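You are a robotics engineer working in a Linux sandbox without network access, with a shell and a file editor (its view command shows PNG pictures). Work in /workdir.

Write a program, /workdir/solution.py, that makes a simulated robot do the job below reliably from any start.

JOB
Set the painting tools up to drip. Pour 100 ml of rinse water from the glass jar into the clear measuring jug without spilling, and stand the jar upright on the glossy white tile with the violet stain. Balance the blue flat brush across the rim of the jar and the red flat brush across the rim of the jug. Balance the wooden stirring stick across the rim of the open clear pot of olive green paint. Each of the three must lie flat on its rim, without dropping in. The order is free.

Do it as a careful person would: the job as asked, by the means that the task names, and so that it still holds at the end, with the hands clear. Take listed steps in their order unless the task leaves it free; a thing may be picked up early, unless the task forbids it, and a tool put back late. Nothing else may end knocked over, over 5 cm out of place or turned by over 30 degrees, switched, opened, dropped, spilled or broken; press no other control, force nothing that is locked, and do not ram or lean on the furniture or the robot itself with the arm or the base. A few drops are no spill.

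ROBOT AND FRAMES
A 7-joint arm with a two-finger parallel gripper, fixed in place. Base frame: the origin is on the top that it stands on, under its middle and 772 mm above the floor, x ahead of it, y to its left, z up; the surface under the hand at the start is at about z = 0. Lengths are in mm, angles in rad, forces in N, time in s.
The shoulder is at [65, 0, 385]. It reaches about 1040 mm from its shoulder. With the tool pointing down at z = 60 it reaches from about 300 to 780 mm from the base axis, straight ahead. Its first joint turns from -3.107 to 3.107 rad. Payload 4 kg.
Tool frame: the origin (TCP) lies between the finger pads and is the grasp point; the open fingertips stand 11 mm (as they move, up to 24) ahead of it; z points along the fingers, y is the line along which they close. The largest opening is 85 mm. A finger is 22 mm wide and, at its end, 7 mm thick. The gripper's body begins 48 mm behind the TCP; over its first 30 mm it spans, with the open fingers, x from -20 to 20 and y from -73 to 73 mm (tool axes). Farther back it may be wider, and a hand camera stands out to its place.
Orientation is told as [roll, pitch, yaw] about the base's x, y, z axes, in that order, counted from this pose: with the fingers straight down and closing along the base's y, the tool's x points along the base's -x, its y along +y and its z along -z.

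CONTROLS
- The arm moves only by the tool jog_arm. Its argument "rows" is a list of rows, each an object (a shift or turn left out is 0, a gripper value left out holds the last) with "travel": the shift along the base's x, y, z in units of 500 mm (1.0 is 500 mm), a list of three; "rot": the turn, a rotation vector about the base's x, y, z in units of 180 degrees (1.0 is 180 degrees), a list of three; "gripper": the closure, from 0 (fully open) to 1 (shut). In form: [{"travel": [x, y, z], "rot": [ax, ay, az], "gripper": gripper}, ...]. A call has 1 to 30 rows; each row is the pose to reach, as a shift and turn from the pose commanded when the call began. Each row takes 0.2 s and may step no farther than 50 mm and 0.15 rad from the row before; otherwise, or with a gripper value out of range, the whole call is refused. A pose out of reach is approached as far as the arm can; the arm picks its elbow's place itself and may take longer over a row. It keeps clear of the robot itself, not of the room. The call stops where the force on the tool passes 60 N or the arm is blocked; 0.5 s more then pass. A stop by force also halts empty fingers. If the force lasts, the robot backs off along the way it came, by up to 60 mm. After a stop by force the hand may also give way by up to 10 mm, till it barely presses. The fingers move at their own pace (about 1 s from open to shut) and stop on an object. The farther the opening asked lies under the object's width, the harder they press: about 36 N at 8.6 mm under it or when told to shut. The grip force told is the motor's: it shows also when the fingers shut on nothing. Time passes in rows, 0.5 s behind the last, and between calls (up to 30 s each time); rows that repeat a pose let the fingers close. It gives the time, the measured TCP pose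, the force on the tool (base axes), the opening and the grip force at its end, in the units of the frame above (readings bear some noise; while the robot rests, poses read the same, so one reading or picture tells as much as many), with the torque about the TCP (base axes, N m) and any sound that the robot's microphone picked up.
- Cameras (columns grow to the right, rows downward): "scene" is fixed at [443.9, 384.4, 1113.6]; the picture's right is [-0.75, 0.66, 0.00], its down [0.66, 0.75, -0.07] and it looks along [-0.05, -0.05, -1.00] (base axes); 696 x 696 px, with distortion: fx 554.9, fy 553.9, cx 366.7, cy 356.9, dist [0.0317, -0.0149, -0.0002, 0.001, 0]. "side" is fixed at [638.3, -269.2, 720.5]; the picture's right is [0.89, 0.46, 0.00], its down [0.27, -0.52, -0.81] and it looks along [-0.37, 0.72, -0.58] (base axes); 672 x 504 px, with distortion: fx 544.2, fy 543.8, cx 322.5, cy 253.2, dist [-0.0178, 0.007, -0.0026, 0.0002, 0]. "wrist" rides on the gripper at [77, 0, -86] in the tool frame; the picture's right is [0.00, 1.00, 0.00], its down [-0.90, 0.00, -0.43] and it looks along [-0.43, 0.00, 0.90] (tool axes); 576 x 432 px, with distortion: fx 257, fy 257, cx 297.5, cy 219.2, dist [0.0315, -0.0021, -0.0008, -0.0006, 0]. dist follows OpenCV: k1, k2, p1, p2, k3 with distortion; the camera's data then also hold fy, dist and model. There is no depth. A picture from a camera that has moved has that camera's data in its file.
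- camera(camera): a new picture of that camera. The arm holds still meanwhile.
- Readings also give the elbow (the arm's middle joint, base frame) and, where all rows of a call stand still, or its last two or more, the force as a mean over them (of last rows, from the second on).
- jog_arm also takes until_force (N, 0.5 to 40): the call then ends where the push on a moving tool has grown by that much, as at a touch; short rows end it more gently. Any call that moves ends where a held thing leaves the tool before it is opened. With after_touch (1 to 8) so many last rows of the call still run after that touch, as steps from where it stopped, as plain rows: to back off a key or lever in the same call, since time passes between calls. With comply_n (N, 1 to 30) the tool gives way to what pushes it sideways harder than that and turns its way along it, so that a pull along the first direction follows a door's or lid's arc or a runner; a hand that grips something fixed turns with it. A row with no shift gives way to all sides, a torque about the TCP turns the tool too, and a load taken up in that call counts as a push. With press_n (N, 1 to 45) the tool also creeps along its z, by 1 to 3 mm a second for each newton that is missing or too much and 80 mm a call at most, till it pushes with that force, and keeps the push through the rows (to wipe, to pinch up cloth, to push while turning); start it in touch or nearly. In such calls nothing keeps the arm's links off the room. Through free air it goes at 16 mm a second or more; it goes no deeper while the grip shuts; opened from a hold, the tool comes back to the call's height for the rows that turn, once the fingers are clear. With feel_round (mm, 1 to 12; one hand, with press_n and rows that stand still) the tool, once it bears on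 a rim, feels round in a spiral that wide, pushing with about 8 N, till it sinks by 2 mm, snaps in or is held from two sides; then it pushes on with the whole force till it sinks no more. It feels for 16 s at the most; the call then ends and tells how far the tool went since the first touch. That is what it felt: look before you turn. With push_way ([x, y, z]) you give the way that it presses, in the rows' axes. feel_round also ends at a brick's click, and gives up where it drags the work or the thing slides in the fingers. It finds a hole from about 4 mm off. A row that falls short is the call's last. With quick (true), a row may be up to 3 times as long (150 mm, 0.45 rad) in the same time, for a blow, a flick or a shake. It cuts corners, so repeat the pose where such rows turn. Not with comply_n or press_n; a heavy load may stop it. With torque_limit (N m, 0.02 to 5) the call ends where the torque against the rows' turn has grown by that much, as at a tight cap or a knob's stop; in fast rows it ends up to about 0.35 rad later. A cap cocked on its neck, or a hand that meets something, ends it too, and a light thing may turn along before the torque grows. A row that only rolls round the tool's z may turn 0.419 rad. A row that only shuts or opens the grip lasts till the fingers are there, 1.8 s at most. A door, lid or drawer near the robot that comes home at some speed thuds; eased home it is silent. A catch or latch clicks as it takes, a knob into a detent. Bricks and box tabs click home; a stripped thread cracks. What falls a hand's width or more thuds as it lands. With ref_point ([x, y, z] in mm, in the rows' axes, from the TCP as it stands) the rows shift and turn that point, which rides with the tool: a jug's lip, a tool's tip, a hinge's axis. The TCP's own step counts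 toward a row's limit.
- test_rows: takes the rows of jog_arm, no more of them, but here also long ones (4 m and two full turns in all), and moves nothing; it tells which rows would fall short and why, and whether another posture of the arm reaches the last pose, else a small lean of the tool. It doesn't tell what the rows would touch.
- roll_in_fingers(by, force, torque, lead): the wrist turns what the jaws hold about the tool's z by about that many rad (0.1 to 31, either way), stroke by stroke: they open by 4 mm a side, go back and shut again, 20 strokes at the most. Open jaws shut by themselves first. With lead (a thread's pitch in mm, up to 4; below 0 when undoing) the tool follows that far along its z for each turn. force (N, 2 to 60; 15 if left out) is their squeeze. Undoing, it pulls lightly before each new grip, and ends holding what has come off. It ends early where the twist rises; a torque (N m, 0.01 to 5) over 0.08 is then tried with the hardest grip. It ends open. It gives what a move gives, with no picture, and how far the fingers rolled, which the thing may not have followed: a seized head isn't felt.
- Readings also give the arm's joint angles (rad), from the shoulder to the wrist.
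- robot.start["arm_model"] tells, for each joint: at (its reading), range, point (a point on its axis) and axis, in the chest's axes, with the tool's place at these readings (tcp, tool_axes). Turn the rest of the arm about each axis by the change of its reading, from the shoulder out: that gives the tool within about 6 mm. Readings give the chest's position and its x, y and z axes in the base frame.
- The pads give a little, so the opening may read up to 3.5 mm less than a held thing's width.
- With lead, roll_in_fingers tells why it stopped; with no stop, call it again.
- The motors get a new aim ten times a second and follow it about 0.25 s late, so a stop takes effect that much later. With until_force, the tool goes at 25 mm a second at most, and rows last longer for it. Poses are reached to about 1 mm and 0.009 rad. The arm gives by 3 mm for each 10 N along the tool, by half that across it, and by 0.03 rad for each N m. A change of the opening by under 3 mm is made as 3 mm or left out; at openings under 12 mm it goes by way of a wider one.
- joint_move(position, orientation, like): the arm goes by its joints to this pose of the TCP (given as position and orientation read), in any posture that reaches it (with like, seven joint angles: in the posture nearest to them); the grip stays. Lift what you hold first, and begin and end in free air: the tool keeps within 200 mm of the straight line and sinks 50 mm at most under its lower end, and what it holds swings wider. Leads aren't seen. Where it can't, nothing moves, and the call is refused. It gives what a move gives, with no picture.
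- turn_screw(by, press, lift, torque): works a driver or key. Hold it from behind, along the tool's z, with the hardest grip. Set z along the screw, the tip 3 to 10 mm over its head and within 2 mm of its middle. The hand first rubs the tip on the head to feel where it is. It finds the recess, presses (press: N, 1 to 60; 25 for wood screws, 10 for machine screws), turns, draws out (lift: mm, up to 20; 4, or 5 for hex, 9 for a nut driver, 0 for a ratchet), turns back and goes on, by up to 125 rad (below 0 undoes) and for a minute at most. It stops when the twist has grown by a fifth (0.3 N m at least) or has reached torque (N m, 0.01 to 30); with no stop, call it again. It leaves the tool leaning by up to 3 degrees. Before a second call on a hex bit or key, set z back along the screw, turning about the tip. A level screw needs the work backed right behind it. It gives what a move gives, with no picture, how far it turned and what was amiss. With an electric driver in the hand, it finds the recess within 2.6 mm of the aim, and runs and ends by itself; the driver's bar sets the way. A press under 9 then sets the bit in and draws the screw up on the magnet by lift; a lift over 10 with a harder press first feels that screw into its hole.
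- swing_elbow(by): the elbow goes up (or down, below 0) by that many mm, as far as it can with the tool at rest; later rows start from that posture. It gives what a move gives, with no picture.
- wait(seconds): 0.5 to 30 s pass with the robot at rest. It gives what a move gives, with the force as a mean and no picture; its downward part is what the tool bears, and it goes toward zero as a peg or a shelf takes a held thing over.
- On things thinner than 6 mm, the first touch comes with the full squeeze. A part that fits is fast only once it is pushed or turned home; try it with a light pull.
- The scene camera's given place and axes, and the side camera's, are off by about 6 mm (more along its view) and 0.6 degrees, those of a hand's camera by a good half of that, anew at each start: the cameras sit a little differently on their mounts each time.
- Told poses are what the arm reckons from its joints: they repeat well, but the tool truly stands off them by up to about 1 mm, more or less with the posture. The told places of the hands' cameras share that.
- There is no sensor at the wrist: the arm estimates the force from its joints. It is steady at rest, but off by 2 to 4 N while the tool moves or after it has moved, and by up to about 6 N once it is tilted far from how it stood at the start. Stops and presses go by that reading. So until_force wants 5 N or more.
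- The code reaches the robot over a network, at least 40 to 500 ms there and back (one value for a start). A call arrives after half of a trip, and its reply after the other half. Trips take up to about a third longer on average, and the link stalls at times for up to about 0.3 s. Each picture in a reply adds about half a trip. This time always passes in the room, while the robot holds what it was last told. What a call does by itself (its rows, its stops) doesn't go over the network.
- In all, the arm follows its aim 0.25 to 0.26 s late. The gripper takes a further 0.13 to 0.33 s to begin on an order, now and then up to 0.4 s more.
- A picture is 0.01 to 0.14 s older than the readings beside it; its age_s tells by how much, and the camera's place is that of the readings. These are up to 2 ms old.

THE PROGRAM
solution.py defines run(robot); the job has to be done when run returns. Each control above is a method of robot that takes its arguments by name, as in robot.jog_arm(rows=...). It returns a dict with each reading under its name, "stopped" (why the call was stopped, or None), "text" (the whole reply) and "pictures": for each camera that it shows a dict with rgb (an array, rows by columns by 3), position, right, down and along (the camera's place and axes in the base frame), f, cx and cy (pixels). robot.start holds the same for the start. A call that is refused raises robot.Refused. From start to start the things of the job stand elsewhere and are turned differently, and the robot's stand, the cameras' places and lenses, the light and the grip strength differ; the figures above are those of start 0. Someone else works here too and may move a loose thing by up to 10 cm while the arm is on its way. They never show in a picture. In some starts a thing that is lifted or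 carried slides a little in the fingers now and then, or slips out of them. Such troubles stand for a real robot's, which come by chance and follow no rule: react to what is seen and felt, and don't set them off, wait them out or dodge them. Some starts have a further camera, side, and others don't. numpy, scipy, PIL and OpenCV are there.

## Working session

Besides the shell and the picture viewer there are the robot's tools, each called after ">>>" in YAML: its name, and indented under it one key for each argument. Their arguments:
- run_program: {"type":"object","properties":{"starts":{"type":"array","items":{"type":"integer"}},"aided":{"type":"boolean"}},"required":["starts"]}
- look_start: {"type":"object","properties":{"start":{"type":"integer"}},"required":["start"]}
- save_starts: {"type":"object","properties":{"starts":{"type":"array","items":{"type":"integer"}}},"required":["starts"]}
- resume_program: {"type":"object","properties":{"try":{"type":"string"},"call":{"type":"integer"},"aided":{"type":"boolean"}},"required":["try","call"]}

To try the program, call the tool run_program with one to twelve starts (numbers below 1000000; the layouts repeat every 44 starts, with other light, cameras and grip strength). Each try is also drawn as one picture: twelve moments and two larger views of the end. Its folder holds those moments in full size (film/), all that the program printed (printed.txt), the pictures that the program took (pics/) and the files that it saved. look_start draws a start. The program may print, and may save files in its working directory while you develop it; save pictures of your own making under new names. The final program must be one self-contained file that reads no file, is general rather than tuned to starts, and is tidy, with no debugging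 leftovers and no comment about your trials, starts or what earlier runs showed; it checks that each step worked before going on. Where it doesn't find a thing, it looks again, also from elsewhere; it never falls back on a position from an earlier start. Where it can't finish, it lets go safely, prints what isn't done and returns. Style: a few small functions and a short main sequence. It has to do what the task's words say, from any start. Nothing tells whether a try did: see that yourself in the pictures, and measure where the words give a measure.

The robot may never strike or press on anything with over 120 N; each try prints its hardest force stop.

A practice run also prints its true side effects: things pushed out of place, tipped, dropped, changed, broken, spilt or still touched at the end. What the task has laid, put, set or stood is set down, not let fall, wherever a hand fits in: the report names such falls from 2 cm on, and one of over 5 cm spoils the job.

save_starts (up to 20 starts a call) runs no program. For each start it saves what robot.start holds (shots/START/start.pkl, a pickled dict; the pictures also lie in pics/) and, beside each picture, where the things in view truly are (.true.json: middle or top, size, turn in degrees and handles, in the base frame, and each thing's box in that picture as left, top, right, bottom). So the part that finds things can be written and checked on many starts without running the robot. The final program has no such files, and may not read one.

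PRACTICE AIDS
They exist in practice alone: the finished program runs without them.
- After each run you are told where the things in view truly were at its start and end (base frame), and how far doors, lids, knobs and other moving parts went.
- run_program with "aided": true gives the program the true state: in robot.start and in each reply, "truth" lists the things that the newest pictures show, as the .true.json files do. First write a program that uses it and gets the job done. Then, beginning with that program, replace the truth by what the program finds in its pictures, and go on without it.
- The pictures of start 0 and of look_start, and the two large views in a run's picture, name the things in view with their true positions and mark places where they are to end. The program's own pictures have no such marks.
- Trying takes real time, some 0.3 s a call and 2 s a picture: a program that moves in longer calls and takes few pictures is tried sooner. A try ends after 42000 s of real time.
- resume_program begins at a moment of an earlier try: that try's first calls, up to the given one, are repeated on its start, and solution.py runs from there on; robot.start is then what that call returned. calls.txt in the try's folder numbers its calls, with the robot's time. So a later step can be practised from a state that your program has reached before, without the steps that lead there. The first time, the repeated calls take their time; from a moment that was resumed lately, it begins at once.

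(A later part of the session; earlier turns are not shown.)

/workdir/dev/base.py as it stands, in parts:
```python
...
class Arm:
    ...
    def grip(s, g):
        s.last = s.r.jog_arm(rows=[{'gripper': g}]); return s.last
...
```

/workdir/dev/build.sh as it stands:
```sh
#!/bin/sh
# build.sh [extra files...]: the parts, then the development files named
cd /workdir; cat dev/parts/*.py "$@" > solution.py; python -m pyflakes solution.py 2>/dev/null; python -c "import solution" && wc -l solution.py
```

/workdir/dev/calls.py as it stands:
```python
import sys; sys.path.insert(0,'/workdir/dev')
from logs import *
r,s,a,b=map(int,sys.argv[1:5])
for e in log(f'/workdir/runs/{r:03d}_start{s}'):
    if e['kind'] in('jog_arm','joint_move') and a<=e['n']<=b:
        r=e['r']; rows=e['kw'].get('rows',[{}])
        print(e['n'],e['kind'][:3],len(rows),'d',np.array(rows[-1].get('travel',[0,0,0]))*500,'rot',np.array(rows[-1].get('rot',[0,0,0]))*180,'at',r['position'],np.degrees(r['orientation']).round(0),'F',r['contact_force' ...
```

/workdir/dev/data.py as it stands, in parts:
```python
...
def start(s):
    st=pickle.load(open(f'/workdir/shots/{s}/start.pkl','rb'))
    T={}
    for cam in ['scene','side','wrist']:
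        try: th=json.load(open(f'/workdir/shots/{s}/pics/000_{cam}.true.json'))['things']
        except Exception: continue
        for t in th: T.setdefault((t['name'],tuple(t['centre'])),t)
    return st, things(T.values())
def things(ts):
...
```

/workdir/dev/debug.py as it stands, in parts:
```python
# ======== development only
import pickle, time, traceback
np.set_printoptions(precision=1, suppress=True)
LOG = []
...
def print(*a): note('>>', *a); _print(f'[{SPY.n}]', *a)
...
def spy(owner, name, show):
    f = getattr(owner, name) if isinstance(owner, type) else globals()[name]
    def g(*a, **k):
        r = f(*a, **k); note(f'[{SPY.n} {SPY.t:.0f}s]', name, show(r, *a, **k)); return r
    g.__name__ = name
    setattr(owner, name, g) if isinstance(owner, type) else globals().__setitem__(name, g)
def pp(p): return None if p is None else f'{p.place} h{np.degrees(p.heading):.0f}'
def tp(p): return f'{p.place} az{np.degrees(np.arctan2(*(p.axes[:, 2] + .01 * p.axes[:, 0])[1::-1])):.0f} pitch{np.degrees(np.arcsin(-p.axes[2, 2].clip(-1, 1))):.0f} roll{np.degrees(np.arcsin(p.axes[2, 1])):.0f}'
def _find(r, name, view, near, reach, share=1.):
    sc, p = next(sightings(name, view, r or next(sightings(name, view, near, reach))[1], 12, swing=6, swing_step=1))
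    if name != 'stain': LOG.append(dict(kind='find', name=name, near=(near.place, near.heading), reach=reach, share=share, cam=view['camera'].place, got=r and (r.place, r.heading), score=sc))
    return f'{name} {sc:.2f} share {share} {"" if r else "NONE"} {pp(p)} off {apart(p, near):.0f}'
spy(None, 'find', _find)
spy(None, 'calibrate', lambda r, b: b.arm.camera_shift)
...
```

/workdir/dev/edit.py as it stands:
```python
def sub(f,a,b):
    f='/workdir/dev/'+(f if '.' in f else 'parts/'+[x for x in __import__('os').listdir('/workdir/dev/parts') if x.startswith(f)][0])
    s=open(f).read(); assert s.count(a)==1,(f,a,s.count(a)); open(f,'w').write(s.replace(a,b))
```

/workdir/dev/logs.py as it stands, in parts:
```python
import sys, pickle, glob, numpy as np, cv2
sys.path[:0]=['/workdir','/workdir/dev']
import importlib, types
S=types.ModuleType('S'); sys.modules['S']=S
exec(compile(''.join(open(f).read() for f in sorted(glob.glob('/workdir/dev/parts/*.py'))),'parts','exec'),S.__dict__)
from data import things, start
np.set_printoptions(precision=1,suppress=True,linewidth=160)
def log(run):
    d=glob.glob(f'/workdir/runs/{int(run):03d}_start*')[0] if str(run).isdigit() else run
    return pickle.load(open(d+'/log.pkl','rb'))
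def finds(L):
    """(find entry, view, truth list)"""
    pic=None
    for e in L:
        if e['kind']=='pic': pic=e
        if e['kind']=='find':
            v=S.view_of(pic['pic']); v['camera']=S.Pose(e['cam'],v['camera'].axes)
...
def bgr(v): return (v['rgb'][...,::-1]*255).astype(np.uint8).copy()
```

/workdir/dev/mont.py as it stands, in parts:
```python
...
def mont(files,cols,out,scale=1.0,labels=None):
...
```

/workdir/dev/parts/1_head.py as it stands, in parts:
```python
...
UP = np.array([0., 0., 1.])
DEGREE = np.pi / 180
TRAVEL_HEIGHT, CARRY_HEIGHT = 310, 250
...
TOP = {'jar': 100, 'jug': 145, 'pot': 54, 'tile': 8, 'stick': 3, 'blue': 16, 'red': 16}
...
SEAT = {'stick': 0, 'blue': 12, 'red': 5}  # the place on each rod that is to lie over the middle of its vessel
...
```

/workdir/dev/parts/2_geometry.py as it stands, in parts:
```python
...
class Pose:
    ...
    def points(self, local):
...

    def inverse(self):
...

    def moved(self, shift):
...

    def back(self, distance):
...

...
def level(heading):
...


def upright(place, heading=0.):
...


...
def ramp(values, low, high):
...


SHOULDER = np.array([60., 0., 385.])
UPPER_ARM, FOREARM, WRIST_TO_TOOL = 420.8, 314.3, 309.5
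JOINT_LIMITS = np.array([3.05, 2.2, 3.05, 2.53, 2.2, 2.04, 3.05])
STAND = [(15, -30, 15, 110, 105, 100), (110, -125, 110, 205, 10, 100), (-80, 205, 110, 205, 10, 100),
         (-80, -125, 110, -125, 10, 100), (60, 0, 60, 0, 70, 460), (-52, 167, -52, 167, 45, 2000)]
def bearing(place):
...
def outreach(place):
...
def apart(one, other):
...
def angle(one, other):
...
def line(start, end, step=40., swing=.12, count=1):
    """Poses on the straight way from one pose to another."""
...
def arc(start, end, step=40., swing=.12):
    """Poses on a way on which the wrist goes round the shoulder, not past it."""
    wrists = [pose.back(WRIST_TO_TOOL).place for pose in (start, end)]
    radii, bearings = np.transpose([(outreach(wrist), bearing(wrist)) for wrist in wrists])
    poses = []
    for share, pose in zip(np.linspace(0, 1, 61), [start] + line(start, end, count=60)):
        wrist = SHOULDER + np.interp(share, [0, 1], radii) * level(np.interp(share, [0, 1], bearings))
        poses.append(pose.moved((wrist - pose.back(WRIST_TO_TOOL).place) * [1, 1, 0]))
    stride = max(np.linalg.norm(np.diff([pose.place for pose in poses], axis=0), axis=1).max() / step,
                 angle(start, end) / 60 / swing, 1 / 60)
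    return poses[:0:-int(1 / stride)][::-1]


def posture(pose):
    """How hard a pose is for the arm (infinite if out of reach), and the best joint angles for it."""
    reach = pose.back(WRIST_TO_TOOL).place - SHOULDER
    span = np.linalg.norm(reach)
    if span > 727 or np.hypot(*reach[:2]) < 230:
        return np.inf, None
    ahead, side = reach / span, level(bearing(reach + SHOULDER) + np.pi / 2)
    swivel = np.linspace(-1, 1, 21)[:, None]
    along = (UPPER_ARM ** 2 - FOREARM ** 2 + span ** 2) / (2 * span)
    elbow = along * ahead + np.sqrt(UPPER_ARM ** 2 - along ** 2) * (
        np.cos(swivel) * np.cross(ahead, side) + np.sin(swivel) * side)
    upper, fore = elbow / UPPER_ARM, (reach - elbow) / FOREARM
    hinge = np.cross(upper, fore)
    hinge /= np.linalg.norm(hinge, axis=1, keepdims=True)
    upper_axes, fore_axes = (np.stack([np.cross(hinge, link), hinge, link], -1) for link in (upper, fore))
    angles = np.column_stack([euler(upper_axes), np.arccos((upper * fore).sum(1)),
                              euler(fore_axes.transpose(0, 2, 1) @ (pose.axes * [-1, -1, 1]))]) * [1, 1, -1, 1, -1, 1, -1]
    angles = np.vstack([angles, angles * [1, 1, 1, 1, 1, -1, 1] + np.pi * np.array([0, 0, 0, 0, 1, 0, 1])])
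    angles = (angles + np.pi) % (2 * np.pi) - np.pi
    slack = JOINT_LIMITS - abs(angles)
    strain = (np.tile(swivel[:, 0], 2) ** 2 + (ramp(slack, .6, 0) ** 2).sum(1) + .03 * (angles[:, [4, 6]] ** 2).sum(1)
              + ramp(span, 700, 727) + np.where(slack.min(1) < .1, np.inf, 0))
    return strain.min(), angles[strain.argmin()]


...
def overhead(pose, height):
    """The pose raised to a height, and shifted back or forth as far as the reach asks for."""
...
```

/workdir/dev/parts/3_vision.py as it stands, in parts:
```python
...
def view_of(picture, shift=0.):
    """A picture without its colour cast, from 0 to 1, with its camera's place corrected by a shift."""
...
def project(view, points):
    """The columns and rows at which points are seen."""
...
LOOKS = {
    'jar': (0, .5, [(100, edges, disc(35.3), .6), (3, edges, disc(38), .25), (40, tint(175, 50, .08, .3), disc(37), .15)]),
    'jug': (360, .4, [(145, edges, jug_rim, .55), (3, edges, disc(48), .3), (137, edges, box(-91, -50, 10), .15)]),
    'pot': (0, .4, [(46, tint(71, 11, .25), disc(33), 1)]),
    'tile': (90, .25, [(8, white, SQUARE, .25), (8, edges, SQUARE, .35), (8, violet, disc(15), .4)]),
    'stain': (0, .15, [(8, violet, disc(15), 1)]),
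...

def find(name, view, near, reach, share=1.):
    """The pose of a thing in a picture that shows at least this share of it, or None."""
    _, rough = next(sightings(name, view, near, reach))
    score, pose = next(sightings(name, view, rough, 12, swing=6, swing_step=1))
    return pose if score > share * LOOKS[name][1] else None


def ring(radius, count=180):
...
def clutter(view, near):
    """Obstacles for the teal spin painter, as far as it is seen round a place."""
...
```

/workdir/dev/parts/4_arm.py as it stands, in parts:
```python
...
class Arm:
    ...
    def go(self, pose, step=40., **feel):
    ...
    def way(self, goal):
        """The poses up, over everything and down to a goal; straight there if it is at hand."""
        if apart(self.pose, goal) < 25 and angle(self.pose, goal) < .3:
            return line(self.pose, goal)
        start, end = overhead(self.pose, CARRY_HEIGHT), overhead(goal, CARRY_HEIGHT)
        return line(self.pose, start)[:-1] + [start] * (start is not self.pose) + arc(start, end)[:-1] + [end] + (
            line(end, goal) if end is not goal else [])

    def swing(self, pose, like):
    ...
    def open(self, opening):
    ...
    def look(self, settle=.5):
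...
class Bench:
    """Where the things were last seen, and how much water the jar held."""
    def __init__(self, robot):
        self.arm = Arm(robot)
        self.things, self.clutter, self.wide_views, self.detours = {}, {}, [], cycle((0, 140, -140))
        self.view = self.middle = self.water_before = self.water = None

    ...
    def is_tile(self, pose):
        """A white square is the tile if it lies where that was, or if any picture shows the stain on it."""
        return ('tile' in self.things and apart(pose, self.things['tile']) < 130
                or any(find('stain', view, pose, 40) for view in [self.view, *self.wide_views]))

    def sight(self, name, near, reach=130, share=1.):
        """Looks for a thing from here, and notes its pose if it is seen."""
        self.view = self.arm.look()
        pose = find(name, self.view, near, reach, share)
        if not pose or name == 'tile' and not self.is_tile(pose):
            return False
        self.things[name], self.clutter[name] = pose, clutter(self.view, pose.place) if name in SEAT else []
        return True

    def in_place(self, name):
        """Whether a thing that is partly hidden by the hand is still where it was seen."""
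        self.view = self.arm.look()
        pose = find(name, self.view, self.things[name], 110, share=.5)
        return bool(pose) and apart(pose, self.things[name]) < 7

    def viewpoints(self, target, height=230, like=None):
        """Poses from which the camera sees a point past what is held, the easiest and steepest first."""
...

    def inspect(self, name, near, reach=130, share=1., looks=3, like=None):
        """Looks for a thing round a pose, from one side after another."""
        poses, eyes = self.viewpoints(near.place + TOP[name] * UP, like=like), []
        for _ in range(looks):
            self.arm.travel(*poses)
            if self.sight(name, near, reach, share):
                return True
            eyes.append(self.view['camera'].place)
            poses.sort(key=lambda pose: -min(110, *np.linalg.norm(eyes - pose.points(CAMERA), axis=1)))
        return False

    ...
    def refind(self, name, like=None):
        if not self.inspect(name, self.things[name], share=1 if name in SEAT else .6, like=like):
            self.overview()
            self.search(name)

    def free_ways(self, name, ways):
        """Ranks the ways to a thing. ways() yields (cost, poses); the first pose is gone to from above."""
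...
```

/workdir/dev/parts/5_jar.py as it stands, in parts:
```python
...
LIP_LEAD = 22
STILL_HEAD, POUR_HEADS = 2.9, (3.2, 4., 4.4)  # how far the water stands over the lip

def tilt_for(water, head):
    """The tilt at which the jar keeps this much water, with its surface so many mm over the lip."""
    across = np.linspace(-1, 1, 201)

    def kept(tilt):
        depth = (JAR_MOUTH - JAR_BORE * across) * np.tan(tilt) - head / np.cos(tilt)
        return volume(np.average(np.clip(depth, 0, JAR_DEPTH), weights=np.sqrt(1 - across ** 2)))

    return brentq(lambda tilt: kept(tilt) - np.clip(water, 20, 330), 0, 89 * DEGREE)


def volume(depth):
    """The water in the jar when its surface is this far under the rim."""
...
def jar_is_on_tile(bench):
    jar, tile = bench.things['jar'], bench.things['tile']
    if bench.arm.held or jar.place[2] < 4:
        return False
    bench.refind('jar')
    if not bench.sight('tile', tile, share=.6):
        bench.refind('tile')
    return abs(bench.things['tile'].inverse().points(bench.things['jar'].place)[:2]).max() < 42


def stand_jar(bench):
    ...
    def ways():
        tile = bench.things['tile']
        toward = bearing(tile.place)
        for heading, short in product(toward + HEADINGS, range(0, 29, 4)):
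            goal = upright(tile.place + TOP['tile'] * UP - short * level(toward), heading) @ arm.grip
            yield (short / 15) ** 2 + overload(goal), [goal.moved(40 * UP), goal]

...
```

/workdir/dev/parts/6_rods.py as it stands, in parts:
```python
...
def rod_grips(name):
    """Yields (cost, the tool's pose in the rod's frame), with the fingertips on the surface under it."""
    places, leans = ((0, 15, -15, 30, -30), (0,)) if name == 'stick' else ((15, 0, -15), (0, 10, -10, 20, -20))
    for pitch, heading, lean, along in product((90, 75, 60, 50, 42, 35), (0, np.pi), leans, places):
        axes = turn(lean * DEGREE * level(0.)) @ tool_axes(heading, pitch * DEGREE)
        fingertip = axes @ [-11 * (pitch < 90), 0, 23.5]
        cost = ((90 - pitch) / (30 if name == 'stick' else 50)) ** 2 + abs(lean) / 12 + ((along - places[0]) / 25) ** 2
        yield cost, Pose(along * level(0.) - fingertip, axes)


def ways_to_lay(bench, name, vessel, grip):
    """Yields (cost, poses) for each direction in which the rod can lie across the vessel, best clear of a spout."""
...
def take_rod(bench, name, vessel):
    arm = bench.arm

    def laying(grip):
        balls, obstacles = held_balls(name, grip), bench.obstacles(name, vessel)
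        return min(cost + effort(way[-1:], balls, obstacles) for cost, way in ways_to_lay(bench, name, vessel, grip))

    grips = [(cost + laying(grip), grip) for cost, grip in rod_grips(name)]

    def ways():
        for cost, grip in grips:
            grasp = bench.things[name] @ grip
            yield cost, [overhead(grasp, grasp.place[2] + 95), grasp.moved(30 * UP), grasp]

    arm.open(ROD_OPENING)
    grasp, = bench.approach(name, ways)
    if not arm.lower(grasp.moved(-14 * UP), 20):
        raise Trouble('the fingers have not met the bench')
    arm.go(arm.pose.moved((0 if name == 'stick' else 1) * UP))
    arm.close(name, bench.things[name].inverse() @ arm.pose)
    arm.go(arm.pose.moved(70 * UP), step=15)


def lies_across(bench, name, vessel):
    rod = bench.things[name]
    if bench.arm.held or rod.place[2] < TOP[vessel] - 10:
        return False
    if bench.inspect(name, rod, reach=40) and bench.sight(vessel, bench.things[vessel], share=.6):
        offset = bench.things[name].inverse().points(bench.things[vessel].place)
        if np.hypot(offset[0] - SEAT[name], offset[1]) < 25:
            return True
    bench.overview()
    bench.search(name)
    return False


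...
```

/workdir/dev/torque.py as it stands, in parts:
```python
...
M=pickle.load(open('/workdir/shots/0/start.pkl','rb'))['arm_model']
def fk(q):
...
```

View /workdir/view/m.png

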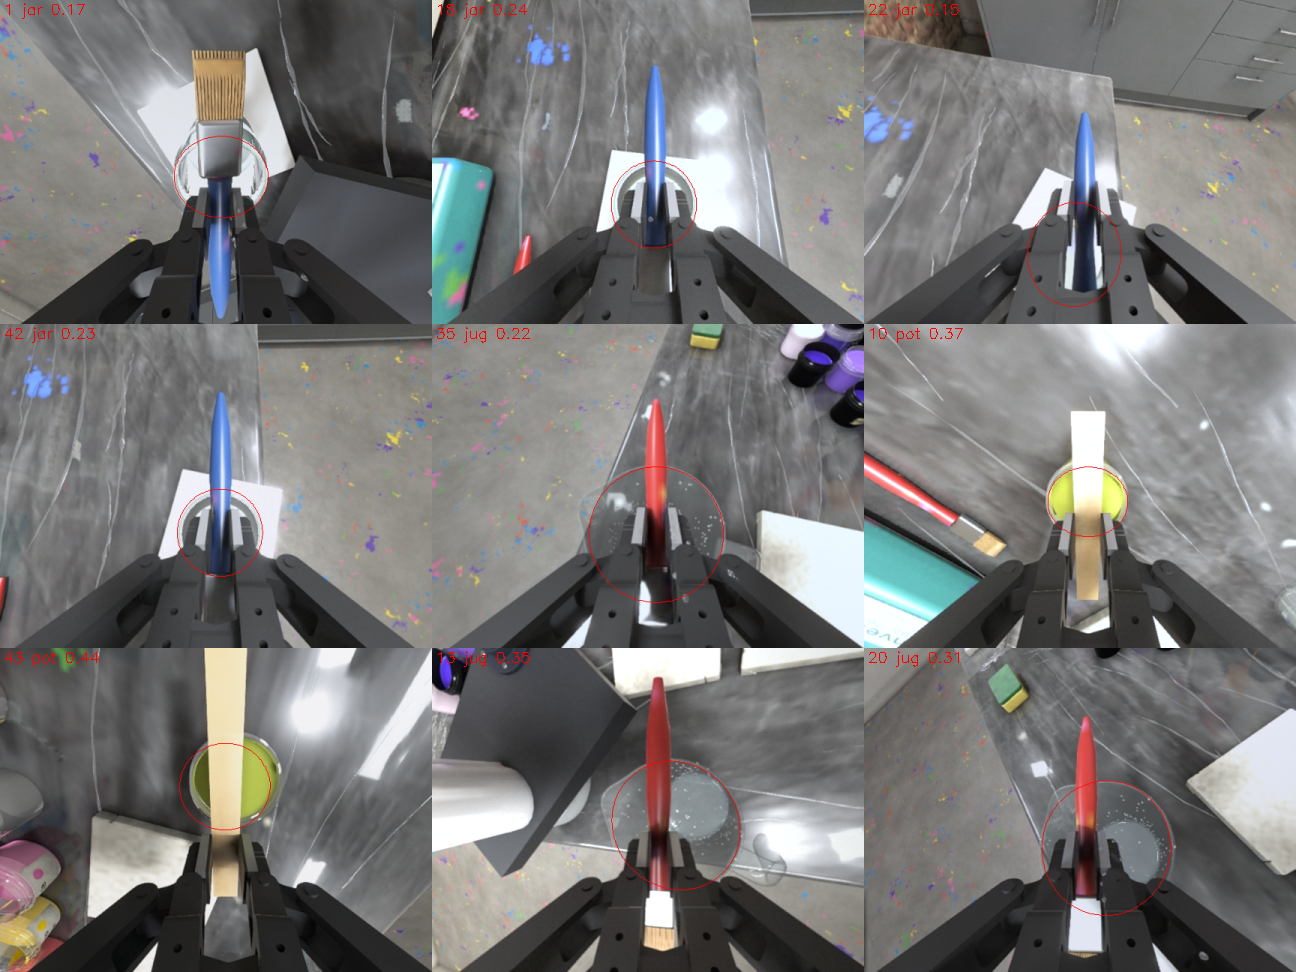

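```bash
cd /workdir/dev; grep -n "stick\|pot" ../runs/015_start43/trace.txt | cut -c1-150 | sed -n 3,16p; cat > /tmp/sf.py <<'E'
import sys; sys.path.insert(0,'/workdir/dev')
from logs import *
from S import *
from mont import mont
ims=[];labs=[]
for s in (1,10,20,23,7,43):
    st,T=start(s); v=view_of(st['pictures']['scene']); im=bgr(v)
    for z in (10,300,600): cv2.polylines(im,[np.int32(project(v,np.array([-52,167,z])+ring(30)))],True,(0,0,255),1)
    ims.append(im); labs.append(str(s))
mont(ims,3,'/workdir/view/m.png',.6,labs)
E
python /tmp/sf.py
```

```text
48:[172 288s] find stick 0.74 share 1  [627.2  29.3   0. ] h6 off 0
49:[175 292s] enter stick -> [631.7  29.7  25.5] az6 pitch75 roll0 q[ 0.   0.8 -0.   1.7  0.   0.4  0.1]
50:[178 294s] find stick 0.24 share 0.5  [677.2 -81.7   0. ] h-3 off 122
51:[184 300s] find stick 0.68 share 1  [567.2  60.3   0. ] h5 off 68
52:[187 304s] enter stick -> [537.3  57.8  23.5] az5 pitch90 roll0 q[ 0.1  0.8 -0.   1.7  0.   0.6 -0.1]
53:[190 306s] find stick 0.70 share 0.5  [567.2  60.3   0. ] h5 off 0
56:[194 314s] close stick gap 18.1 grip [-29.9  -1.   24.2] az-27 pitch90 roll0 q[ 0.1  1.  -0.   1.7  0.   0.4 -0.1]
57:[200 319s] find pot 0.29 share 0.6  [579.2 141.3   0. ] h3 off 8
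58:[203 322s] enter pot -> [550.6 132.5  78.2] az-12 pitch90 roll0 q[ 0.2  0.8 -0.1  1.6  0.1  0.7 -0.1]
59:[206 324s] find pot 0.44 share 0.5  [585.2 135.3   0. ] h3 off 8
60:[212 329s] find pot 0.15 share 0.6 NONE [570.2 146.3   0. ] h3 off 10
61:[217 336s] find pot 0.88 share 0.6  [585.2 135.3   0. ] h3 off 8
62:[220 339s] enter pot -> [563.4 155.7  78.2] az-72 pitch90 roll0 q[ 0.3  0.8  0.1  1.6 -0.1  0.8 -1. ]
63:[223 341s] find pot 0.46 share 0.5  [585.2 134.3   0. ] h3 off 1
```

View /workdir/view/m.png

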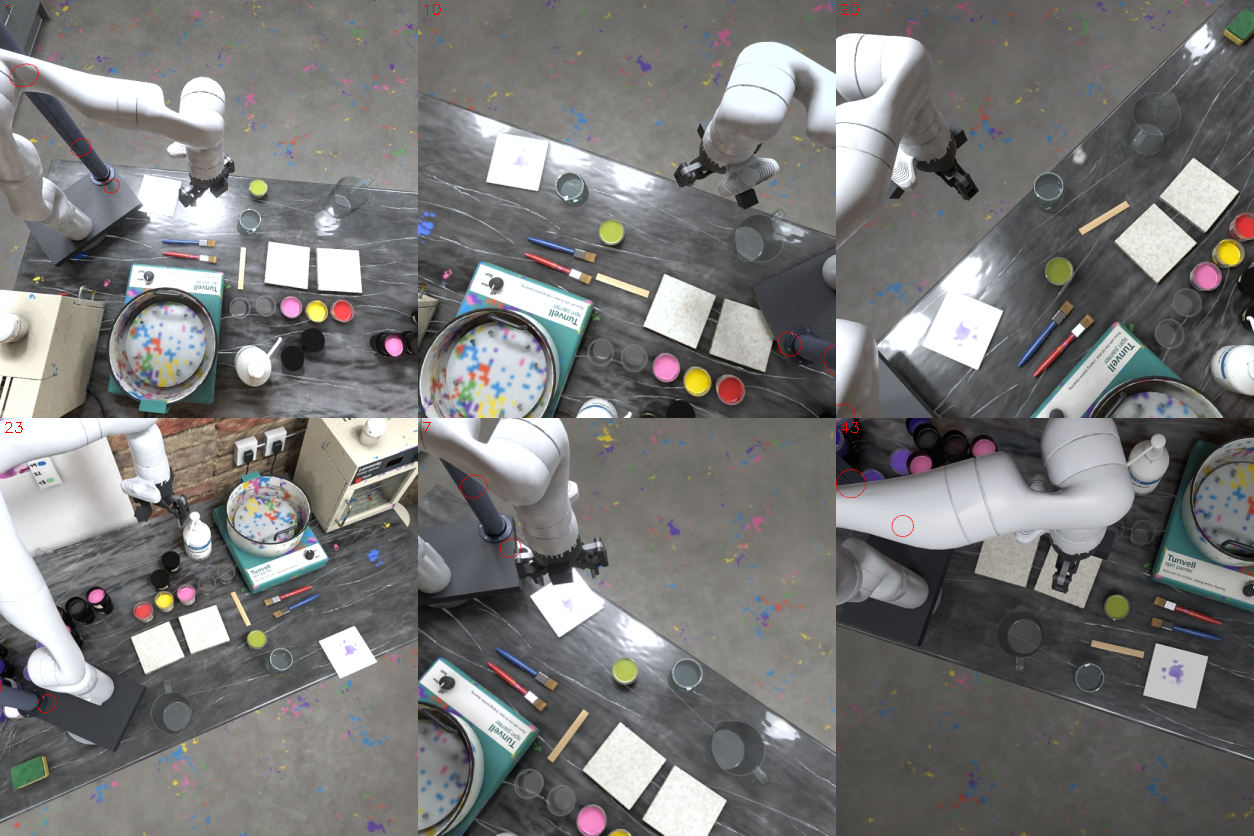

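```bash
cd /workdir/dev; cat > /tmp/b.py <<'E'
import sys; sys.path.insert(0,'/workdir/dev')
from logs import *
from S import *
from torque import fk,M
print(np.array(M['point']).round(0).tolist())
for s in (1,10,13,20,36):
    for e in log(f'/workdir/runs/015_start{s}'):
        if e['kind'] in('jog_arm','joint_move','swing_elbow'):
            p,_=fk(e['r']['joint angles']); p=p+[0,0,385]
            pts=np.vstack([np.linspace(p[1],p[3],12),np.linspace(p[3],p[5],10),np.linspace(p[5],p[7],8)])
            d=np.hypot(*(pts[:,:2]-[-52,167]).T); i=d.argmin()
            if d[i]<92 and (e['kind']!='jog_arm' or len(e['kw']['rows'])>1): print(s,e['n'],e['kind'],'d %.0f'%d[i],'at',i,pts[i],'tcp',e['r']['position'],'el',e['r']['elbow'],'F',e['r']['contact_force'],'q1',e['r']['joint angles'][:3])
E
python /tmp/b.py | cut -c1-210 | head -24
```

```text
[[60.0, 0.0, -128.0], [65.0, -0.0, 0.0], [77.0, 74.0, 196.0], [76.0, 150.0, 393.0], [63.0, 353.0, 346.0], [60.0, 456.0, 323.0], [60.0, 456.0, 155.0]]
1 74 jog_arm d 56 at 6 [ -0.4 189.6 499.6] tcp [372.9, 469.1, 171.8] el [-55.1, 346.1, 595.0] F [0.5, -0.6, 2.4] q1 [1.911, 1.038, 0.74]
1 75 jog_arm d 63 at 5 [ 11.3 170.  458.2] tcp [387.9, 470.4, 125.8] el [-53.0, 371.8, 546.1] F [0.5, -1.2, 3.6] q1 [1.885, 1.168, 0.754]
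1 79 jog_arm d 63 at 5 [ 10.1 179.1 430.3] tcp [399.8, 471.5, 71.7] el [-55.9, 392.1, 484.0] F [0.1, 0.5, 4.0] q1 [1.876, 1.321, 0.775]
1 81 jog_arm d 68 at 5 [ 15.3 173.7 451.8] tcp [400.4, 470.9, 112.1] el [-44.1, 380.1, 531.9] F [-1.3, -0.7, -1.3] q1 [1.857, 1.204, 0.754]
1 106 jog_arm d 64 at 8 [  6.8 191.5 617.8] tcp [-55.8, 401.7, 250.6] el [-14.9, 262.9, 705.0] F [0.5, -0.5, -1.8] q1 [1.869, 0.71, -0.227]
1 110 jog_arm d 56 at 6 [ -0.6 190.1 498.6] tcp [90.3, 291.9, 121.0] el [-55.0, 346.9, 593.1] F [0.6, 0.3, 0.5] q1 [1.906, 1.054, -0.044]
1 111 jog_arm d 61 at 6 [  0.4 198.7 483.4] tcp [90.1, 291.7, 89.1] el [-54.2, 363.0, 564.9] F [0.0, -1.5, 0.1] q1 [1.888, 1.129, -0.073]
1 112 jog_arm d 61 at 6 [ -0.6 200.3 479.4] tcp [90.7, 291.6, 80.3] el [-55.2, 365.9, 558.0] F [-1.0, -2.8, 0.2] q1 [1.89, 1.148, -0.068]
1 114 jog_arm d 55 at 6 [  0.7 183.5 509.7] tcp [70.9, 306.3, 156.9] el [-53.0, 335.0, 612.9] F [0.1, -0.7, 3.9] q1 [1.911, 0.998, -0.08]
1 116 jog_arm d 59 at 8 [  2.4 188.7 619. ] tcp [71.3, 306.4, 309.8] el [-21.1, 259.0, 706.0] F [-0.4, -2.2, 3.3] q1 [1.894, 0.702, -0.108]
10 57 jog_arm d 67 at 8 [ 11.8 189.  620.9] tcp [115.3, 480.5, 230.4] el [-7.9, 260.0, 708.8] F [1.8, -1.1, -1.2] q1 [1.848, 0.691, -0.01]
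10 60 jog_arm d 89 at 9 [ 35.4 184.  675. ] tcp [115.2, 480.9, 310.3] el [29.2, 224.8, 739.0] F [1.5, -0.3, -0.8] q1 [1.733, 0.572, -0.183]
13 264 joint_move d 69 at 7 [ 13.4 190.5 567.4] tcp [-130.4, 665.1, 310.1] el [-16.0, 298.9, 671.1] F [0.0, -3.1, -1.3] q1 [1.838, 0.822, -0.023]
13 265 jog_arm d 71 at 6 [ 19.1 173.2 530.1] tcp [-130.5, 665.3, 230.2] el [-18.8, 316.1, 651.1] F [0.1, -1.6, -0.4] q1 [1.833, 0.887, -0.03]
20 101 jog_arm d 90 at 10 [ 36.1 182.8 720.3] tcp [188.9, 287.2, 250.7] el [33.1, 201.1, 753.9] F [-0.3, 0.5, -2.3] q1 [1.733, 0.496, 0.457]
36 322 jog_arm d 91 at 7 [ 38.4 179.3 582.8] tcp [237.0, 482.2, 229.8] el [23.0, 281.1, 696.1] F [-1.5, 0.2, 3.6] q1 [1.721, 0.737, 0.201]
```

```bash
cd /workdir/dev; cp -r parts /tmp/parts_bak_1; cat > /tmp/e2.py <<'E'
import sys; sys.path.insert(0,'/workdir/dev')
from edit import sub
# reach
sub('2','''    reach = pose.back(WRIST_TO_TOOL).place - SHOULDER
    span = np.linalg.norm(reach)
    if span > 727 or np.hypot(*reach[:2]) < 230:
        return np.inf, None
    ahead, side = reach / span, level(bearing(reach + SHOULDER) + np.pi / 2)
''','''    wrist = pose.back(WRIST_TO_TOOL).place
    reach, toward = wrist - SHOULDER, bearing(wrist)
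    span = np.linalg.norm(reach)
    if span > 727 or outreach(wrist) < 230 or not -140 * DEGREE < toward < POLE_BEARING:
        return np.inf, None
    ahead, side = reach / span, level(toward + np.pi / 2)
''')
sub('2','''    return strain.min(), angles[strain.argmin()]''','''    return strain.min() + 4 * ramp(toward, POLE_BEARING - .5, POLE_BEARING) ** 2, angles[strain.argmin()]''')
sub('2','''STAND = [''','''POLE_BEARING = 100 * DEGREE  # turned farther, the arm would meet the camera's pole
STAND = [''')
sub('2',"return poses[:0:-int(1 / stride)][::-1]","return poses[:0:-max(int(1 / stride), 1)][::-1]")
# find
sub('3','''def find(name, view, near, reach, share=1.):
    """The pose of a thing in a picture that shows at least this share of it, or None."""''','''def find(name, view, near, reach):
    """How well a picture shows a thing (over 1 is beyond doubt), and its pose."""''')
sub('3',"    return pose if score > share * LOOKS[name][1] else None","    return score / LOOKS[name][1], pose")
sub('4','''        if apart(self.pose, goal) < 25 and angle(self.pose, goal) < .3:
            return line(self.pose, goal)
        start, end = overhead(self.pose, CARRY_HEIGHT), overhead(goal, CARRY_HEIGHT)
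        return line(self.pose, start)[:-1] + [start] * (start is not self.pose) + arc(start, end)[:-1] + [end] + (
            line(end, goal) if end is not goal else [])
''','''        step = 12 if self.elbow_low_at and self.held else 40
        if apart(self.pose, goal) < 25 and angle(self.pose, goal) < .3:
            return line(self.pose, goal, step)
        start, end = overhead(self.pose, CARRY_HEIGHT), overhead(goal, CARRY_HEIGHT)
        up = line(self.pose, start, step) if start is not self.pose else []
        down = line(end, goal, step) if end is not goal else []
        return up + arc(start, end, step) + down
''')
sub('4',"any(find('stain', view, pose, 40) for view","any(find('stain', view, pose, 40)[0] > 1 for view")
sub('4','''    def sight(self, name, near, reach=130, share=1.):
        """Looks for a thing from here, and notes its pose if it is seen."""
        self.view = self.arm.look()
        pose = find(name, self.view, near, reach, share)
        if not pose or name''','''    def sight(self, name, near, reach=130):
        """Looks for a thing from here and notes its pose. Where it was last seen, a faint match will do."""
        self.view = self.arm.look()
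        score, pose = find(name, self.view, near, reach)
        needed = 1 if near is not self.things.get(name) else .8 if apart(pose, near) > 7 else .4
        if score < needed or name''')
sub('4','''        pose = find(name, self.view, self.things[name], 110, share=.5)
        return bool(pose) and apart(pose, self.things[name]) < 7''','''        score, pose = find(name, self.view, self.things[name], 110)
        return score > .3 and apart(pose, self.things[name]) < 7''')
sub('4',"reach=130, share=1., looks=3,","reach=130, looks=3,")
sub('4',"self.sight(name, near, reach, share)","self.sight(name, near, reach)")
sub('4',"share=1 if name in SEAT else .6, like=like","like=like")
sub('4','''        self.view = self.middle = self.water_before = self.water = None''','''        self.view = self.middle = self.water_before = None
        self.water = volume(0)''')
sub('5',"bench.sight('tile', tile, share=.6)","bench.sight('tile', tile)")
sub('5',"[goal.moved(40 * UP), goal]","[goal.moved(30 * UP).back(30), goal]")
sub('5',"(3.2, 4., 4.4)","(3.2, 4.1, 4.6)")
sub('5',"np.clip(water, 20, 330)","np.clip(water, 35, 330)")
sub('6',"bench.things[vessel], share=.6)","bench.things[vessel])")
sub('6',"((15, 0, -15), (0, 10, -10, 20, -20))","((15, 0, 30, -15), (0, 10, -10, 20, -20))")
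sub('6',"+ abs(lean) / 12 +","+ (lean / 8) ** 2 +")
sub('6',"    arm.go(arm.pose.moved((0 if name == 'stick' else 1) * UP))\n","")
s=open('/workdir/dev/debug.py').read()
a=s.index('def _find('); b=s.index("spy(None, 'find'")
s=s[:a]+'''def _find(r, name, view, near, reach):
    sc, p = r; who = sys._getframe(2).f_code.co_name
    if name != 'stain': LOG.append(dict(kind='find', name=name, near=(near.place, near.heading), reach=reach, who=who, cam=view['camera'].place, got=(p.place, p.heading), score=sc))
    return f'{name} {sc:.2f} {who} {reach} {pp(p)} off {apart(p, near):.0f}'
'''+s[b:]
s=s.replace('import pickle,','import sys, pickle,')
open('/workdir/dev/debug.py','w').write(s)
E
python /tmp/e2.py; ./build.sh dev/debug.py;  (python t_plan2.py $(seq 0 21) > /tmp/a.txt 2>&1 &  python t_plan2.py $(seq 22 43) > /tmp/b.txt 2>&1; wait); cat /tmp/a.txt /tmp/b.txt | awk '$4<8 || $1==1 || $1==7 || $1==8 || $1==20 || $1==22 || $1==36 || $1==18 || /NONE/ || /rror/'
```

```text
1023 solution.py
 1 | jar 15 az  45 | pour  18 0s az -17 p 11 r 71 Nm 31.8 | tile  11 az 121 short  0 Nm 20.7 span 490
 3 | jar  4 az 105 | pour 143 2s az -58 p 74 r  0 Nm 19.3 | tile  88 az  15 short  0 Nm 27.0 span 498
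 7 | jar 11 az  75 | pour  36 1s az -28 p 35 r 55 Nm 31.8 | tile  40 az 106 short  0 Nm 20.9 span 489
 8 | jar 11 az  90 | pour  40 1s az -29 p 47 r 42 Nm 32.1 | tile  38 az 121 short  0 Nm 21.7 span 514
18 | jar 11 az  75 | pour  60 1s az-139 p 59 r-28 Nm 13.4 | tile  56 az   0 short  0 Nm 30.2 span 629
20 | jar 13 az  30 | pour  14 0s az -17 p 11 r 71 Nm 33.1 | tile  68 az 121 short  0 Nm 19.4 span 458
22 | jar  9 az  30 | pour 171 2s az -58 p 74 r -0 Nm 23.5 | tile   3 az   0 short 28 Nm 35.0 span 717
33 | jar  7 az  90 | pour 157 2s az -58 p 74 r  0 Nm 21.5 | tile  60 az   0 short  0 Nm 30.7 span 588
36 | jar 13 az  90 | pour 106 1s az-110 p 69 r-14 Nm 17.3 | tile   3 az   0 short 28 Nm 35.1 span 717
42 | jar  7 az 105 | pour 139 2s az -58 p 74 r -0 Nm 18.5 | tile  46 az   0 short  4 Nm 31.0 span 645
```

```bash
cd /workdir/dev; for s in 1 20 35; do grep -A12 "poured" ../runs/015_start$s/trace.txt | grep "short\|enter tile" | cut -c1-250; done; python calls.py 15 1 100 112 | cut -c1-200; grep -c short ../runs/015_start*/trace.txt | tr '\n' ' '
```

```text
[110 245s] enter tile -> [ 90.3 291.7  80.8] az-37 pitch35 roll0 q[ 1.9  1.1 -0.   1.7  0.5  1.3 -3. ]
[105 267s] enter tile -> [277.1 122.2  80.4] az-76 pitch35 roll-0 q[ 1.5  1.1  0.5  2.   0.2  0.9 -2.6]
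[102 199s] enter tile -> [ 231.6 -172.5   80.1] az-152 pitch35 roll0 q[ 0.6  1.4  1.2  2.  -0.6  1.1 -1.8]
102 jog 1 d [0. 0. 0.] rot [0. 0. 0.] at [474.6, 653.9, 251.5] [   0.   55. -123.] F [-0.7, -1.7, -0.2] q [ 0.9  0.9 -0.2  1.6  2.8  0.3 -2.7] el [259. 245. 663.]  
106 jog 30 d [-530.4 -251.3   -0.9] rot [ -6.   33.1 -92.3] at [-55.8, 401.7, 250.6] [ -0.  25. 143.] F [0.5, -0.5, -1.8] q [ 1.9  0.7 -0.2  1.5  0.3  1.4 -2.8] el [-15. 263. 705.]  
110 jog 10 d [ 146.1 -110.7 -129.2] rot [-18.1 -24.    0. ] at [90.3, 291.9, 121.0] [  0.  55. 143.] F [0.6, 0.3, 0.5] q [ 1.9  1.1 -0.   1.7  0.5  1.3 -3. ] el [-55. 347. 593.]  
111 jog 7 d [  0.   0. -32.] rot [0. 0. 0.] at [90.1, 291.7, 89.1] [  0.  55. 143.] F [0.0, -1.5, 0.1] q [ 1.9  1.1 -0.1  1.7  0.5  1.3 -3. ] el [-54. 363. 565.]  
112 jog 22 d [  0.   0. -22.] rot [0. 0. 0.] at [90.7, 291.6, 80.3] [  0.  55. 143.] F [-1.0, -2.8, 0.2] q [ 1.9  1.1 -0.1  1.7  0.5  1.2 -3. ] el [-55. 366. 558.] stopped in row 12: the force on the 
../runs/015_start0/trace.txt:0 ../runs/015_start1/trace.txt:0 ../runs/015_start10/trace.txt:0 ../runs/015_start13/trace.txt:0 ../runs/015_start18/trace.txt:0 ../runs/015_start20/trace.txt:0 ../runs/015_start22/trace.txt:0 ../runs/015_start23/trace.txt:0 ../runs/015_start35/trace.txt:0 ../runs/015_start36/trace.txt:0 ../runs/015_start42/trace.txt:0 ../runs/015_start43/trace.txt:0 
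```

```bash
cd /workdir/dev; cat > t_plan3.py <<'E'
import sys,time
from logs import *
from S import *
def tp(p): return f'p{np.degrees(np.arcsin(-p.axes[2, 2].clip(-1, 1))):2.0f}/{np.degrees(np.arcsin(p.axes[2, 1])):3.0f}'
class Done(Exception): pass
class R:
    def __init__(s,st): s.start=st
for s in map(int,sys.argv[1:]):
    st,T=start(s); b=Bench(R(st)); b.things={k:upright([*p,0],y) for k,(p,y) in T.items()}; v=view_of(st['pictures']['scene'])
    b.clutter={k:clutter(v,b.things[k].place) if k in SEAT else [] for k in T}
    b.things['jug'].place[:2]+=14*level(b.things['jug'].heading)[:2]
    arm=b.arm; arm.open=lambda o:None; out=[]
    nv=min(len(b.viewpoints(p.place+TOP[k]*UP)) for k,p in b.things.items())
    arm.held,b.water='jar',120; nj=[len(b.viewpoints(b.things[k].place+TOP[k]*UP)) for k in('jug','tile')]; arm.held=None
    t=b.things['tile']; b.things['jar']=t.moved(8*UP-(28*(outreach(t.place)>960))*level(bearing(t.place)))
    def enter(name,ways): raise Done(b.free_ways(name,ways))
    b.enter=enter
    for name,vessel in (('blue','jar'),('stick','pot'),('red','jug')):
        t0=time.time()
        try: take_rod(b,name,vessel)
        except Done as d: W=d.args[0]
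        if not W: out.append(f'{name} NONE'); continue
        g=W[0][-1]; arm.held,arm.grip=name,b.things[name].inverse()@g
        W2=b.free_ways(vessel,lambda: ways_to_lay(b,name,vessel,arm.grip)); n2=len(b.viewpoints(b.things[vessel].place+TOP[vessel]*UP))
        out.append(f'{name} {len(W):3d} {tp(g)} lay {len(W2):2d} v{n2:2d}' if W2 else f'{name} NOLAY')
        if W2: r=W2[0][-1]@arm.grip.inverse(); b.things[name]=upright(r.place,r.heading)
        arm.held=None
    print(f'{s:2d} views {nv:2d} {nj}',*out,sep=' | ',flush=True)
E
(python t_plan3.py $(seq 0 21) > /tmp/a.txt 2>&1 &  python t_plan3.py $(seq 22 43) > /tmp/b.txt 2>&1; wait); cat /tmp/a.txt /tmp/b.txt | grep -v "p90/ *-*0.*p90/ *-*0.*p90/ *-*0" | cut -c1-140
```

```text
 0 views 14 [19, 12] | blue  72 p60/  0 lay  6 v15 | stick  51 p90/  0 lay 24 v22 | red  34 p70/-20 lay 18 v22
 1 views  7 [12, 12] | blue 157 p75/  0 lay 14 v10 | stick  55 p90/  0 lay 24 v22 | red  16 p49/-10 lay  3 v 7
 2 views 18 [20, 15] | blue  67 p60/  0 lay  7 v15 | stick  48 p90/  0 lay 24 v24 | red  28 p65/-20 lay 24 v28
 3 views 18 [18, 16] | blue  92 p75/  0 lay 10 v20 | stick  32 p90/  0 lay 24 v23 | red  45 p72/-10 lay 24 v28
 4 views 19 [22, 16] | blue 118 p75/  0 lay  9 v19 | stick  46 p90/  0 lay 24 v25 | red  46 p72/-10 lay 18 v23
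 5 views 16 [19, 15] | blue  89 p60/  0 lay  7 v15 | stick  37 p90/  0 lay 24 v24 | red  49 p72/-10 lay 17 v21
 6 views  7 [16, 11] | blue  57 p50/  0 lay  3 v 9 | stick  54 p90/  0 lay 24 v24 | red  48 p80/-10 lay  9 v17
 7 views  9 [12, 12] | blue 144 p75/  0 lay 19 v15 | stick  60 p90/  0 lay 24 v24 | red  40 p59/-10 lay  5 v12
 8 views  9 [12, 12] | blue 144 p75/  0 lay 17 v15 | stick NOLAY | red  29 p59/-10 lay  5 v12
 9 views 18 [18, 15] | blue  92 p75/  0 lay  5 v17 | stick  38 p90/  0 lay 24 v23 | red  33 p72/-10 lay 24 v28
10 views  9 [16, 11] | blue  52 p50/  0 lay  3 v 9 | stick  45 p90/  0 lay 24 v22 | red  34 p70/-20 lay 12 v17
11 views 16 [20, 12] | blue  99 p60/  0 lay  6 v15 | stick  52 p90/  0 lay 24 v26 | red  45 p72/-10 lay 24 v27
12 views  7 [19, 11] | blue  44 p42/  0 lay  3 v 7 | stick  49 p90/  0 lay 24 v25 | red  53 p72/-10 lay 21 v24
13 views  6 [17, 11] | blue  42 p42/  0 lay  3 v 7 | stick  60 p90/  0 lay 24 v20 | red  18 p65/-20 lay 13 v17
14 views  7 [18, 11] | blue  40 p42/  0 lay  3 v 6 | stick  29 p75/  0 lay 24 v20 | red  37 p72/-10 lay 24 v28
15 views 17 [17, 15] | blue  90 p60/  0 lay  7 v15 | stick  38 p90/  0 lay 24 v25 | red  33 p72/-10 lay 14 v18
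16 views 18 [21, 15] | blue  94 p75/  0 lay  5 v17 | stick  54 p90/  0 lay 24 v26 | red  36 p72/-10 lay 11 v19
17 views 12 [17, 10] | blue  68 p60/  0 lay  5 v13 | stick  40 p90/  0 lay 24 v24 | red  33 p72/-10 lay 12 v18
18 views  9 [16, 10] | blue  66 p60/  0 lay  4 v11 | stick  41 p90/  0 lay 24 v22 | red  24 p65/-20 lay 11 v16
19 views  9 [20, 11] | blue  67 p60/  0 lay  4 v12 | stick  56 p90/  0 lay 24 v24 | red  18 p65/-20 lay 13 v19
20 views  6 [10, 16] | blue 138 p75/  0 lay 11 v20 | stick  36 p90/  0 lay 24 v27 | red  21 p49/-10 lay  2 v 4
21 views  9 [21, 11] | blue  46 p50/  0 lay  3 v 9 | stick  41 p90/  0 lay 24 v23 | red  31 p72/-10 lay 14 v21
22 views  6 [19, 10] | blue   3 p34/ 10 lay  1 v 5 | stick  37 p90/  0 lay 24 v22 | red  33 p72/-10 lay 24 v29
23 views  9 [16, 11] | blue  82 p60/  0 lay  5 v13 | stick  48 p90/  0 lay 24 v26 | red  36 p72/-10 lay 13 v17
24 views  7 [20, 11] | blue  23 p42/  0 lay  1 v 6 | stick  33 p90/  0 lay 24 v25 | red  34 p70/-20 lay 14 v19
25 views 16 [21, 15] | blue  88 p60/  0 lay  7 v15 | stick  51 p90/  0 lay 24 v23 | red  34 p72/-10 lay 19 v23
26 views 16 [17, 16] | blue  74 p60/  0 lay  7 v15 | stick  50 p90/  0 lay 24 v24 | red  19 p72/-10 lay  9 v18
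27 views  6 [19, 11] | blue  27 p35/  0 lay  3 v 5 | stick  55 p90/  0 lay 24 v22 | red  34 p72/-10 lay 14 v20
28 views  9 [18, 11] | blue  48 p50/  0 lay  3 v 9 | stick  49 p90/  0 lay 24 v23 | red  41 p72/-10 lay 17 v22
29 views  7 [21, 11] | blue  33 p42/  0 lay  3 v 5 | stick  44 p90/  0 lay 24 v26 | red  24 p70/-20 lay 15 v21
30 views 18 [18, 15] | blue  93 p75/  0 lay  7 v18 | stick  41 p90/  0 lay 24 v24 | red  50 p72/-10 lay 15 v20
31 views  6 [19, 9] | blue  35 p42/  0 lay  3 v 5 | stick  35 p90/  0 lay 24 v25 | red  50 p72/-10 lay 18 v21
32 views  7 [17, 11] | blue  48 p42/  0 lay  3 v 8 | stick  44 p90/  0 lay 24 v25 | red  50 p72/-10 lay 14 v19
33 views 12 [20, 10] | blue  73 p60/  0 lay  5 v14 | stick  49 p90/  0 lay 24 v24 | red  46 p72/-10 lay 24 v29
34 views  6 [19, 9] | blue  40 p42/  0 lay  3 v 6 | stick  47 p75/  0 lay 24 v23 | red  34 p72/-10 lay 17 v21
35 views  6 [10, 19] | blue 150 p75/  0 lay 10 v20 | stick  45 p75/  0 lay 12 v21 | red  10 p49/-10 lay  1 v 4
36 views  6 [20, 10] | blue  27 p35/  0 lay  3 v 5 | stick  38 p90/  0 lay 24 v23 | red  22 p65/-20 lay 17 v23
37 views  9 [21, 11] | blue  63 p60/  0 lay  4 v11 | stick  46 p90/  0 lay 24 v25 | red  12 p65/-20 lay 18 v26
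38 views 18 [17, 15] | blue  89 p75/  0 lay  6 v17 | stick  54 p90/  0 lay 24 v24 | red  33 p72/-10 lay 15 v20
39 views  6 [16, 11] | blue  25 p42/  0 lay  2 v 5 | stick  42 p90/  0 lay 24 v23 | red  53 p72/-10 lay 16 v19
40 views 18 [17, 15] | blue 106 p75/  0 lay  7 v18 | stick  51 p90/  0 lay 24 v26 | red  49 p72/-10 lay 24 v24
41 views 18 [20, 15] | blue  93 p75/  0 lay  6 v16 | stick  44 p90/  0 lay 24 v23 | red  37 p72/-10 lay 12 v19
42 views  9 [19, 11] | blue  53 p50/  0 lay  4 v10 | stick  38 p90/  0 lay 24 v22 | red  18 p65/-20 lay 20 v26
43 views 20 [23, 16] | blue  96 p75/  0 lay  9 v19 | stick  35 p90/  0 lay 24 v26 | red  39 p72/-10 lay 16 v22
```

```bash
cd /workdir/dev; grep -h "close red" ../runs/015_start*/trace.txt ../runs/013_start*/trace.txt | cut -d' ' -f3- | sed 's/q\[.*//' ; cat > /tmp/sf.py <<'E'
import sys; sys.path.insert(0,'/workdir/dev')
from logs import *
from S import *
from mont import mont
ims=[];labs=[]
for s in (13,18,36,43,1,20):
    L=log(f'/workdir/runs/015_start{s}')
    c=[(e,v) for e,v,t in finds(L) if e['name']=='red' and e['reach']==130][0]
    e,v=c; im=bgr(v); p=upright(*e['got']); C=np.array(clutter(v,p.place))
    loc=p.inverse().points(np.c_[C[:,:2],0*C[:,0]]); m=abs(loc[:,0]-15)<40
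    for x,y,*_ in C: cv2.circle(im,tuple(project(v,np.array([x,y,25.])).astype(int)),0,(0,0,255),-1)
    c2=[(e,v) for e,v,t in finds(L) if e['name']=='red' and e['reach']==110][0]
    ims+=[im,bgr(c2[1])]; labs+=[f'{s} side gap {abs(loc[m,1]).min():.0f}','near']
mont(ims,4,'/workdir/view/m.png',.6,labs)
E
python /tmp/sf.py
```

```text
close red gap 11.2 grip [22.   9.2 31.5] az-158 pitch46 roll-20 
close red gap 12.4 grip [21.8  8.8 31.5] az-159 pitch46 roll-20 
close red gap 13.1 grip [15.5  8.2 30. ] az-92 pitch70 roll-20 
close red gap 11.6 grip [10.6  9.2 31.3] az-129 pitch65 roll-20 
close red gap 11.5 grip [10.4  9.1 32.1] az-129 pitch65 roll-20 
close red gap 11.9 grip [22.2  8.7 31.6] az-159 pitch46 roll-20 
close red gap 11.9 grip [11.   9.1 32.2] az-129 pitch65 roll-20 
close red gap 12.4 grip [10.5  8.9 32. ] az-130 pitch65 roll-20 
close red gap 12.0 grip [22.2  8.9 31.5] az-158 pitch46 roll-20 
close red gap 12.8 grip [24.8 -0.  25.1] az-180 pitch42 roll-0 
close red gap 11.5 grip [10.2  9.8 31.6] az-129 pitch65 roll-20 
close red gap 12.0 grip [10.   8.9 32.9] az-129 pitch65 roll-20 
close red gap 12.5 grip [ 9.9  9.1 32.5] az-129 pitch65 roll-20 
close red gap 12.8 grip [21.6  4.5 29.3] az-168 pitch49 roll-10 
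close red gap 12.5 grip [11.3  9.  31.9] az-129 pitch66 roll-20 
close red gap 13.2 grip [15.4  8.6 29.5] az-91 pitch70 roll-20 
close red gap 12.9 grip [14.7  8.2 30. ] az-91 pitch70 roll-20 
close red gap 12.0 grip [11.   9.3 31.1] az-129 pitch66 roll-20 
close red gap 12.0 grip [18.2  9.2 31.4] az-150 pitch54 roll-20 
```

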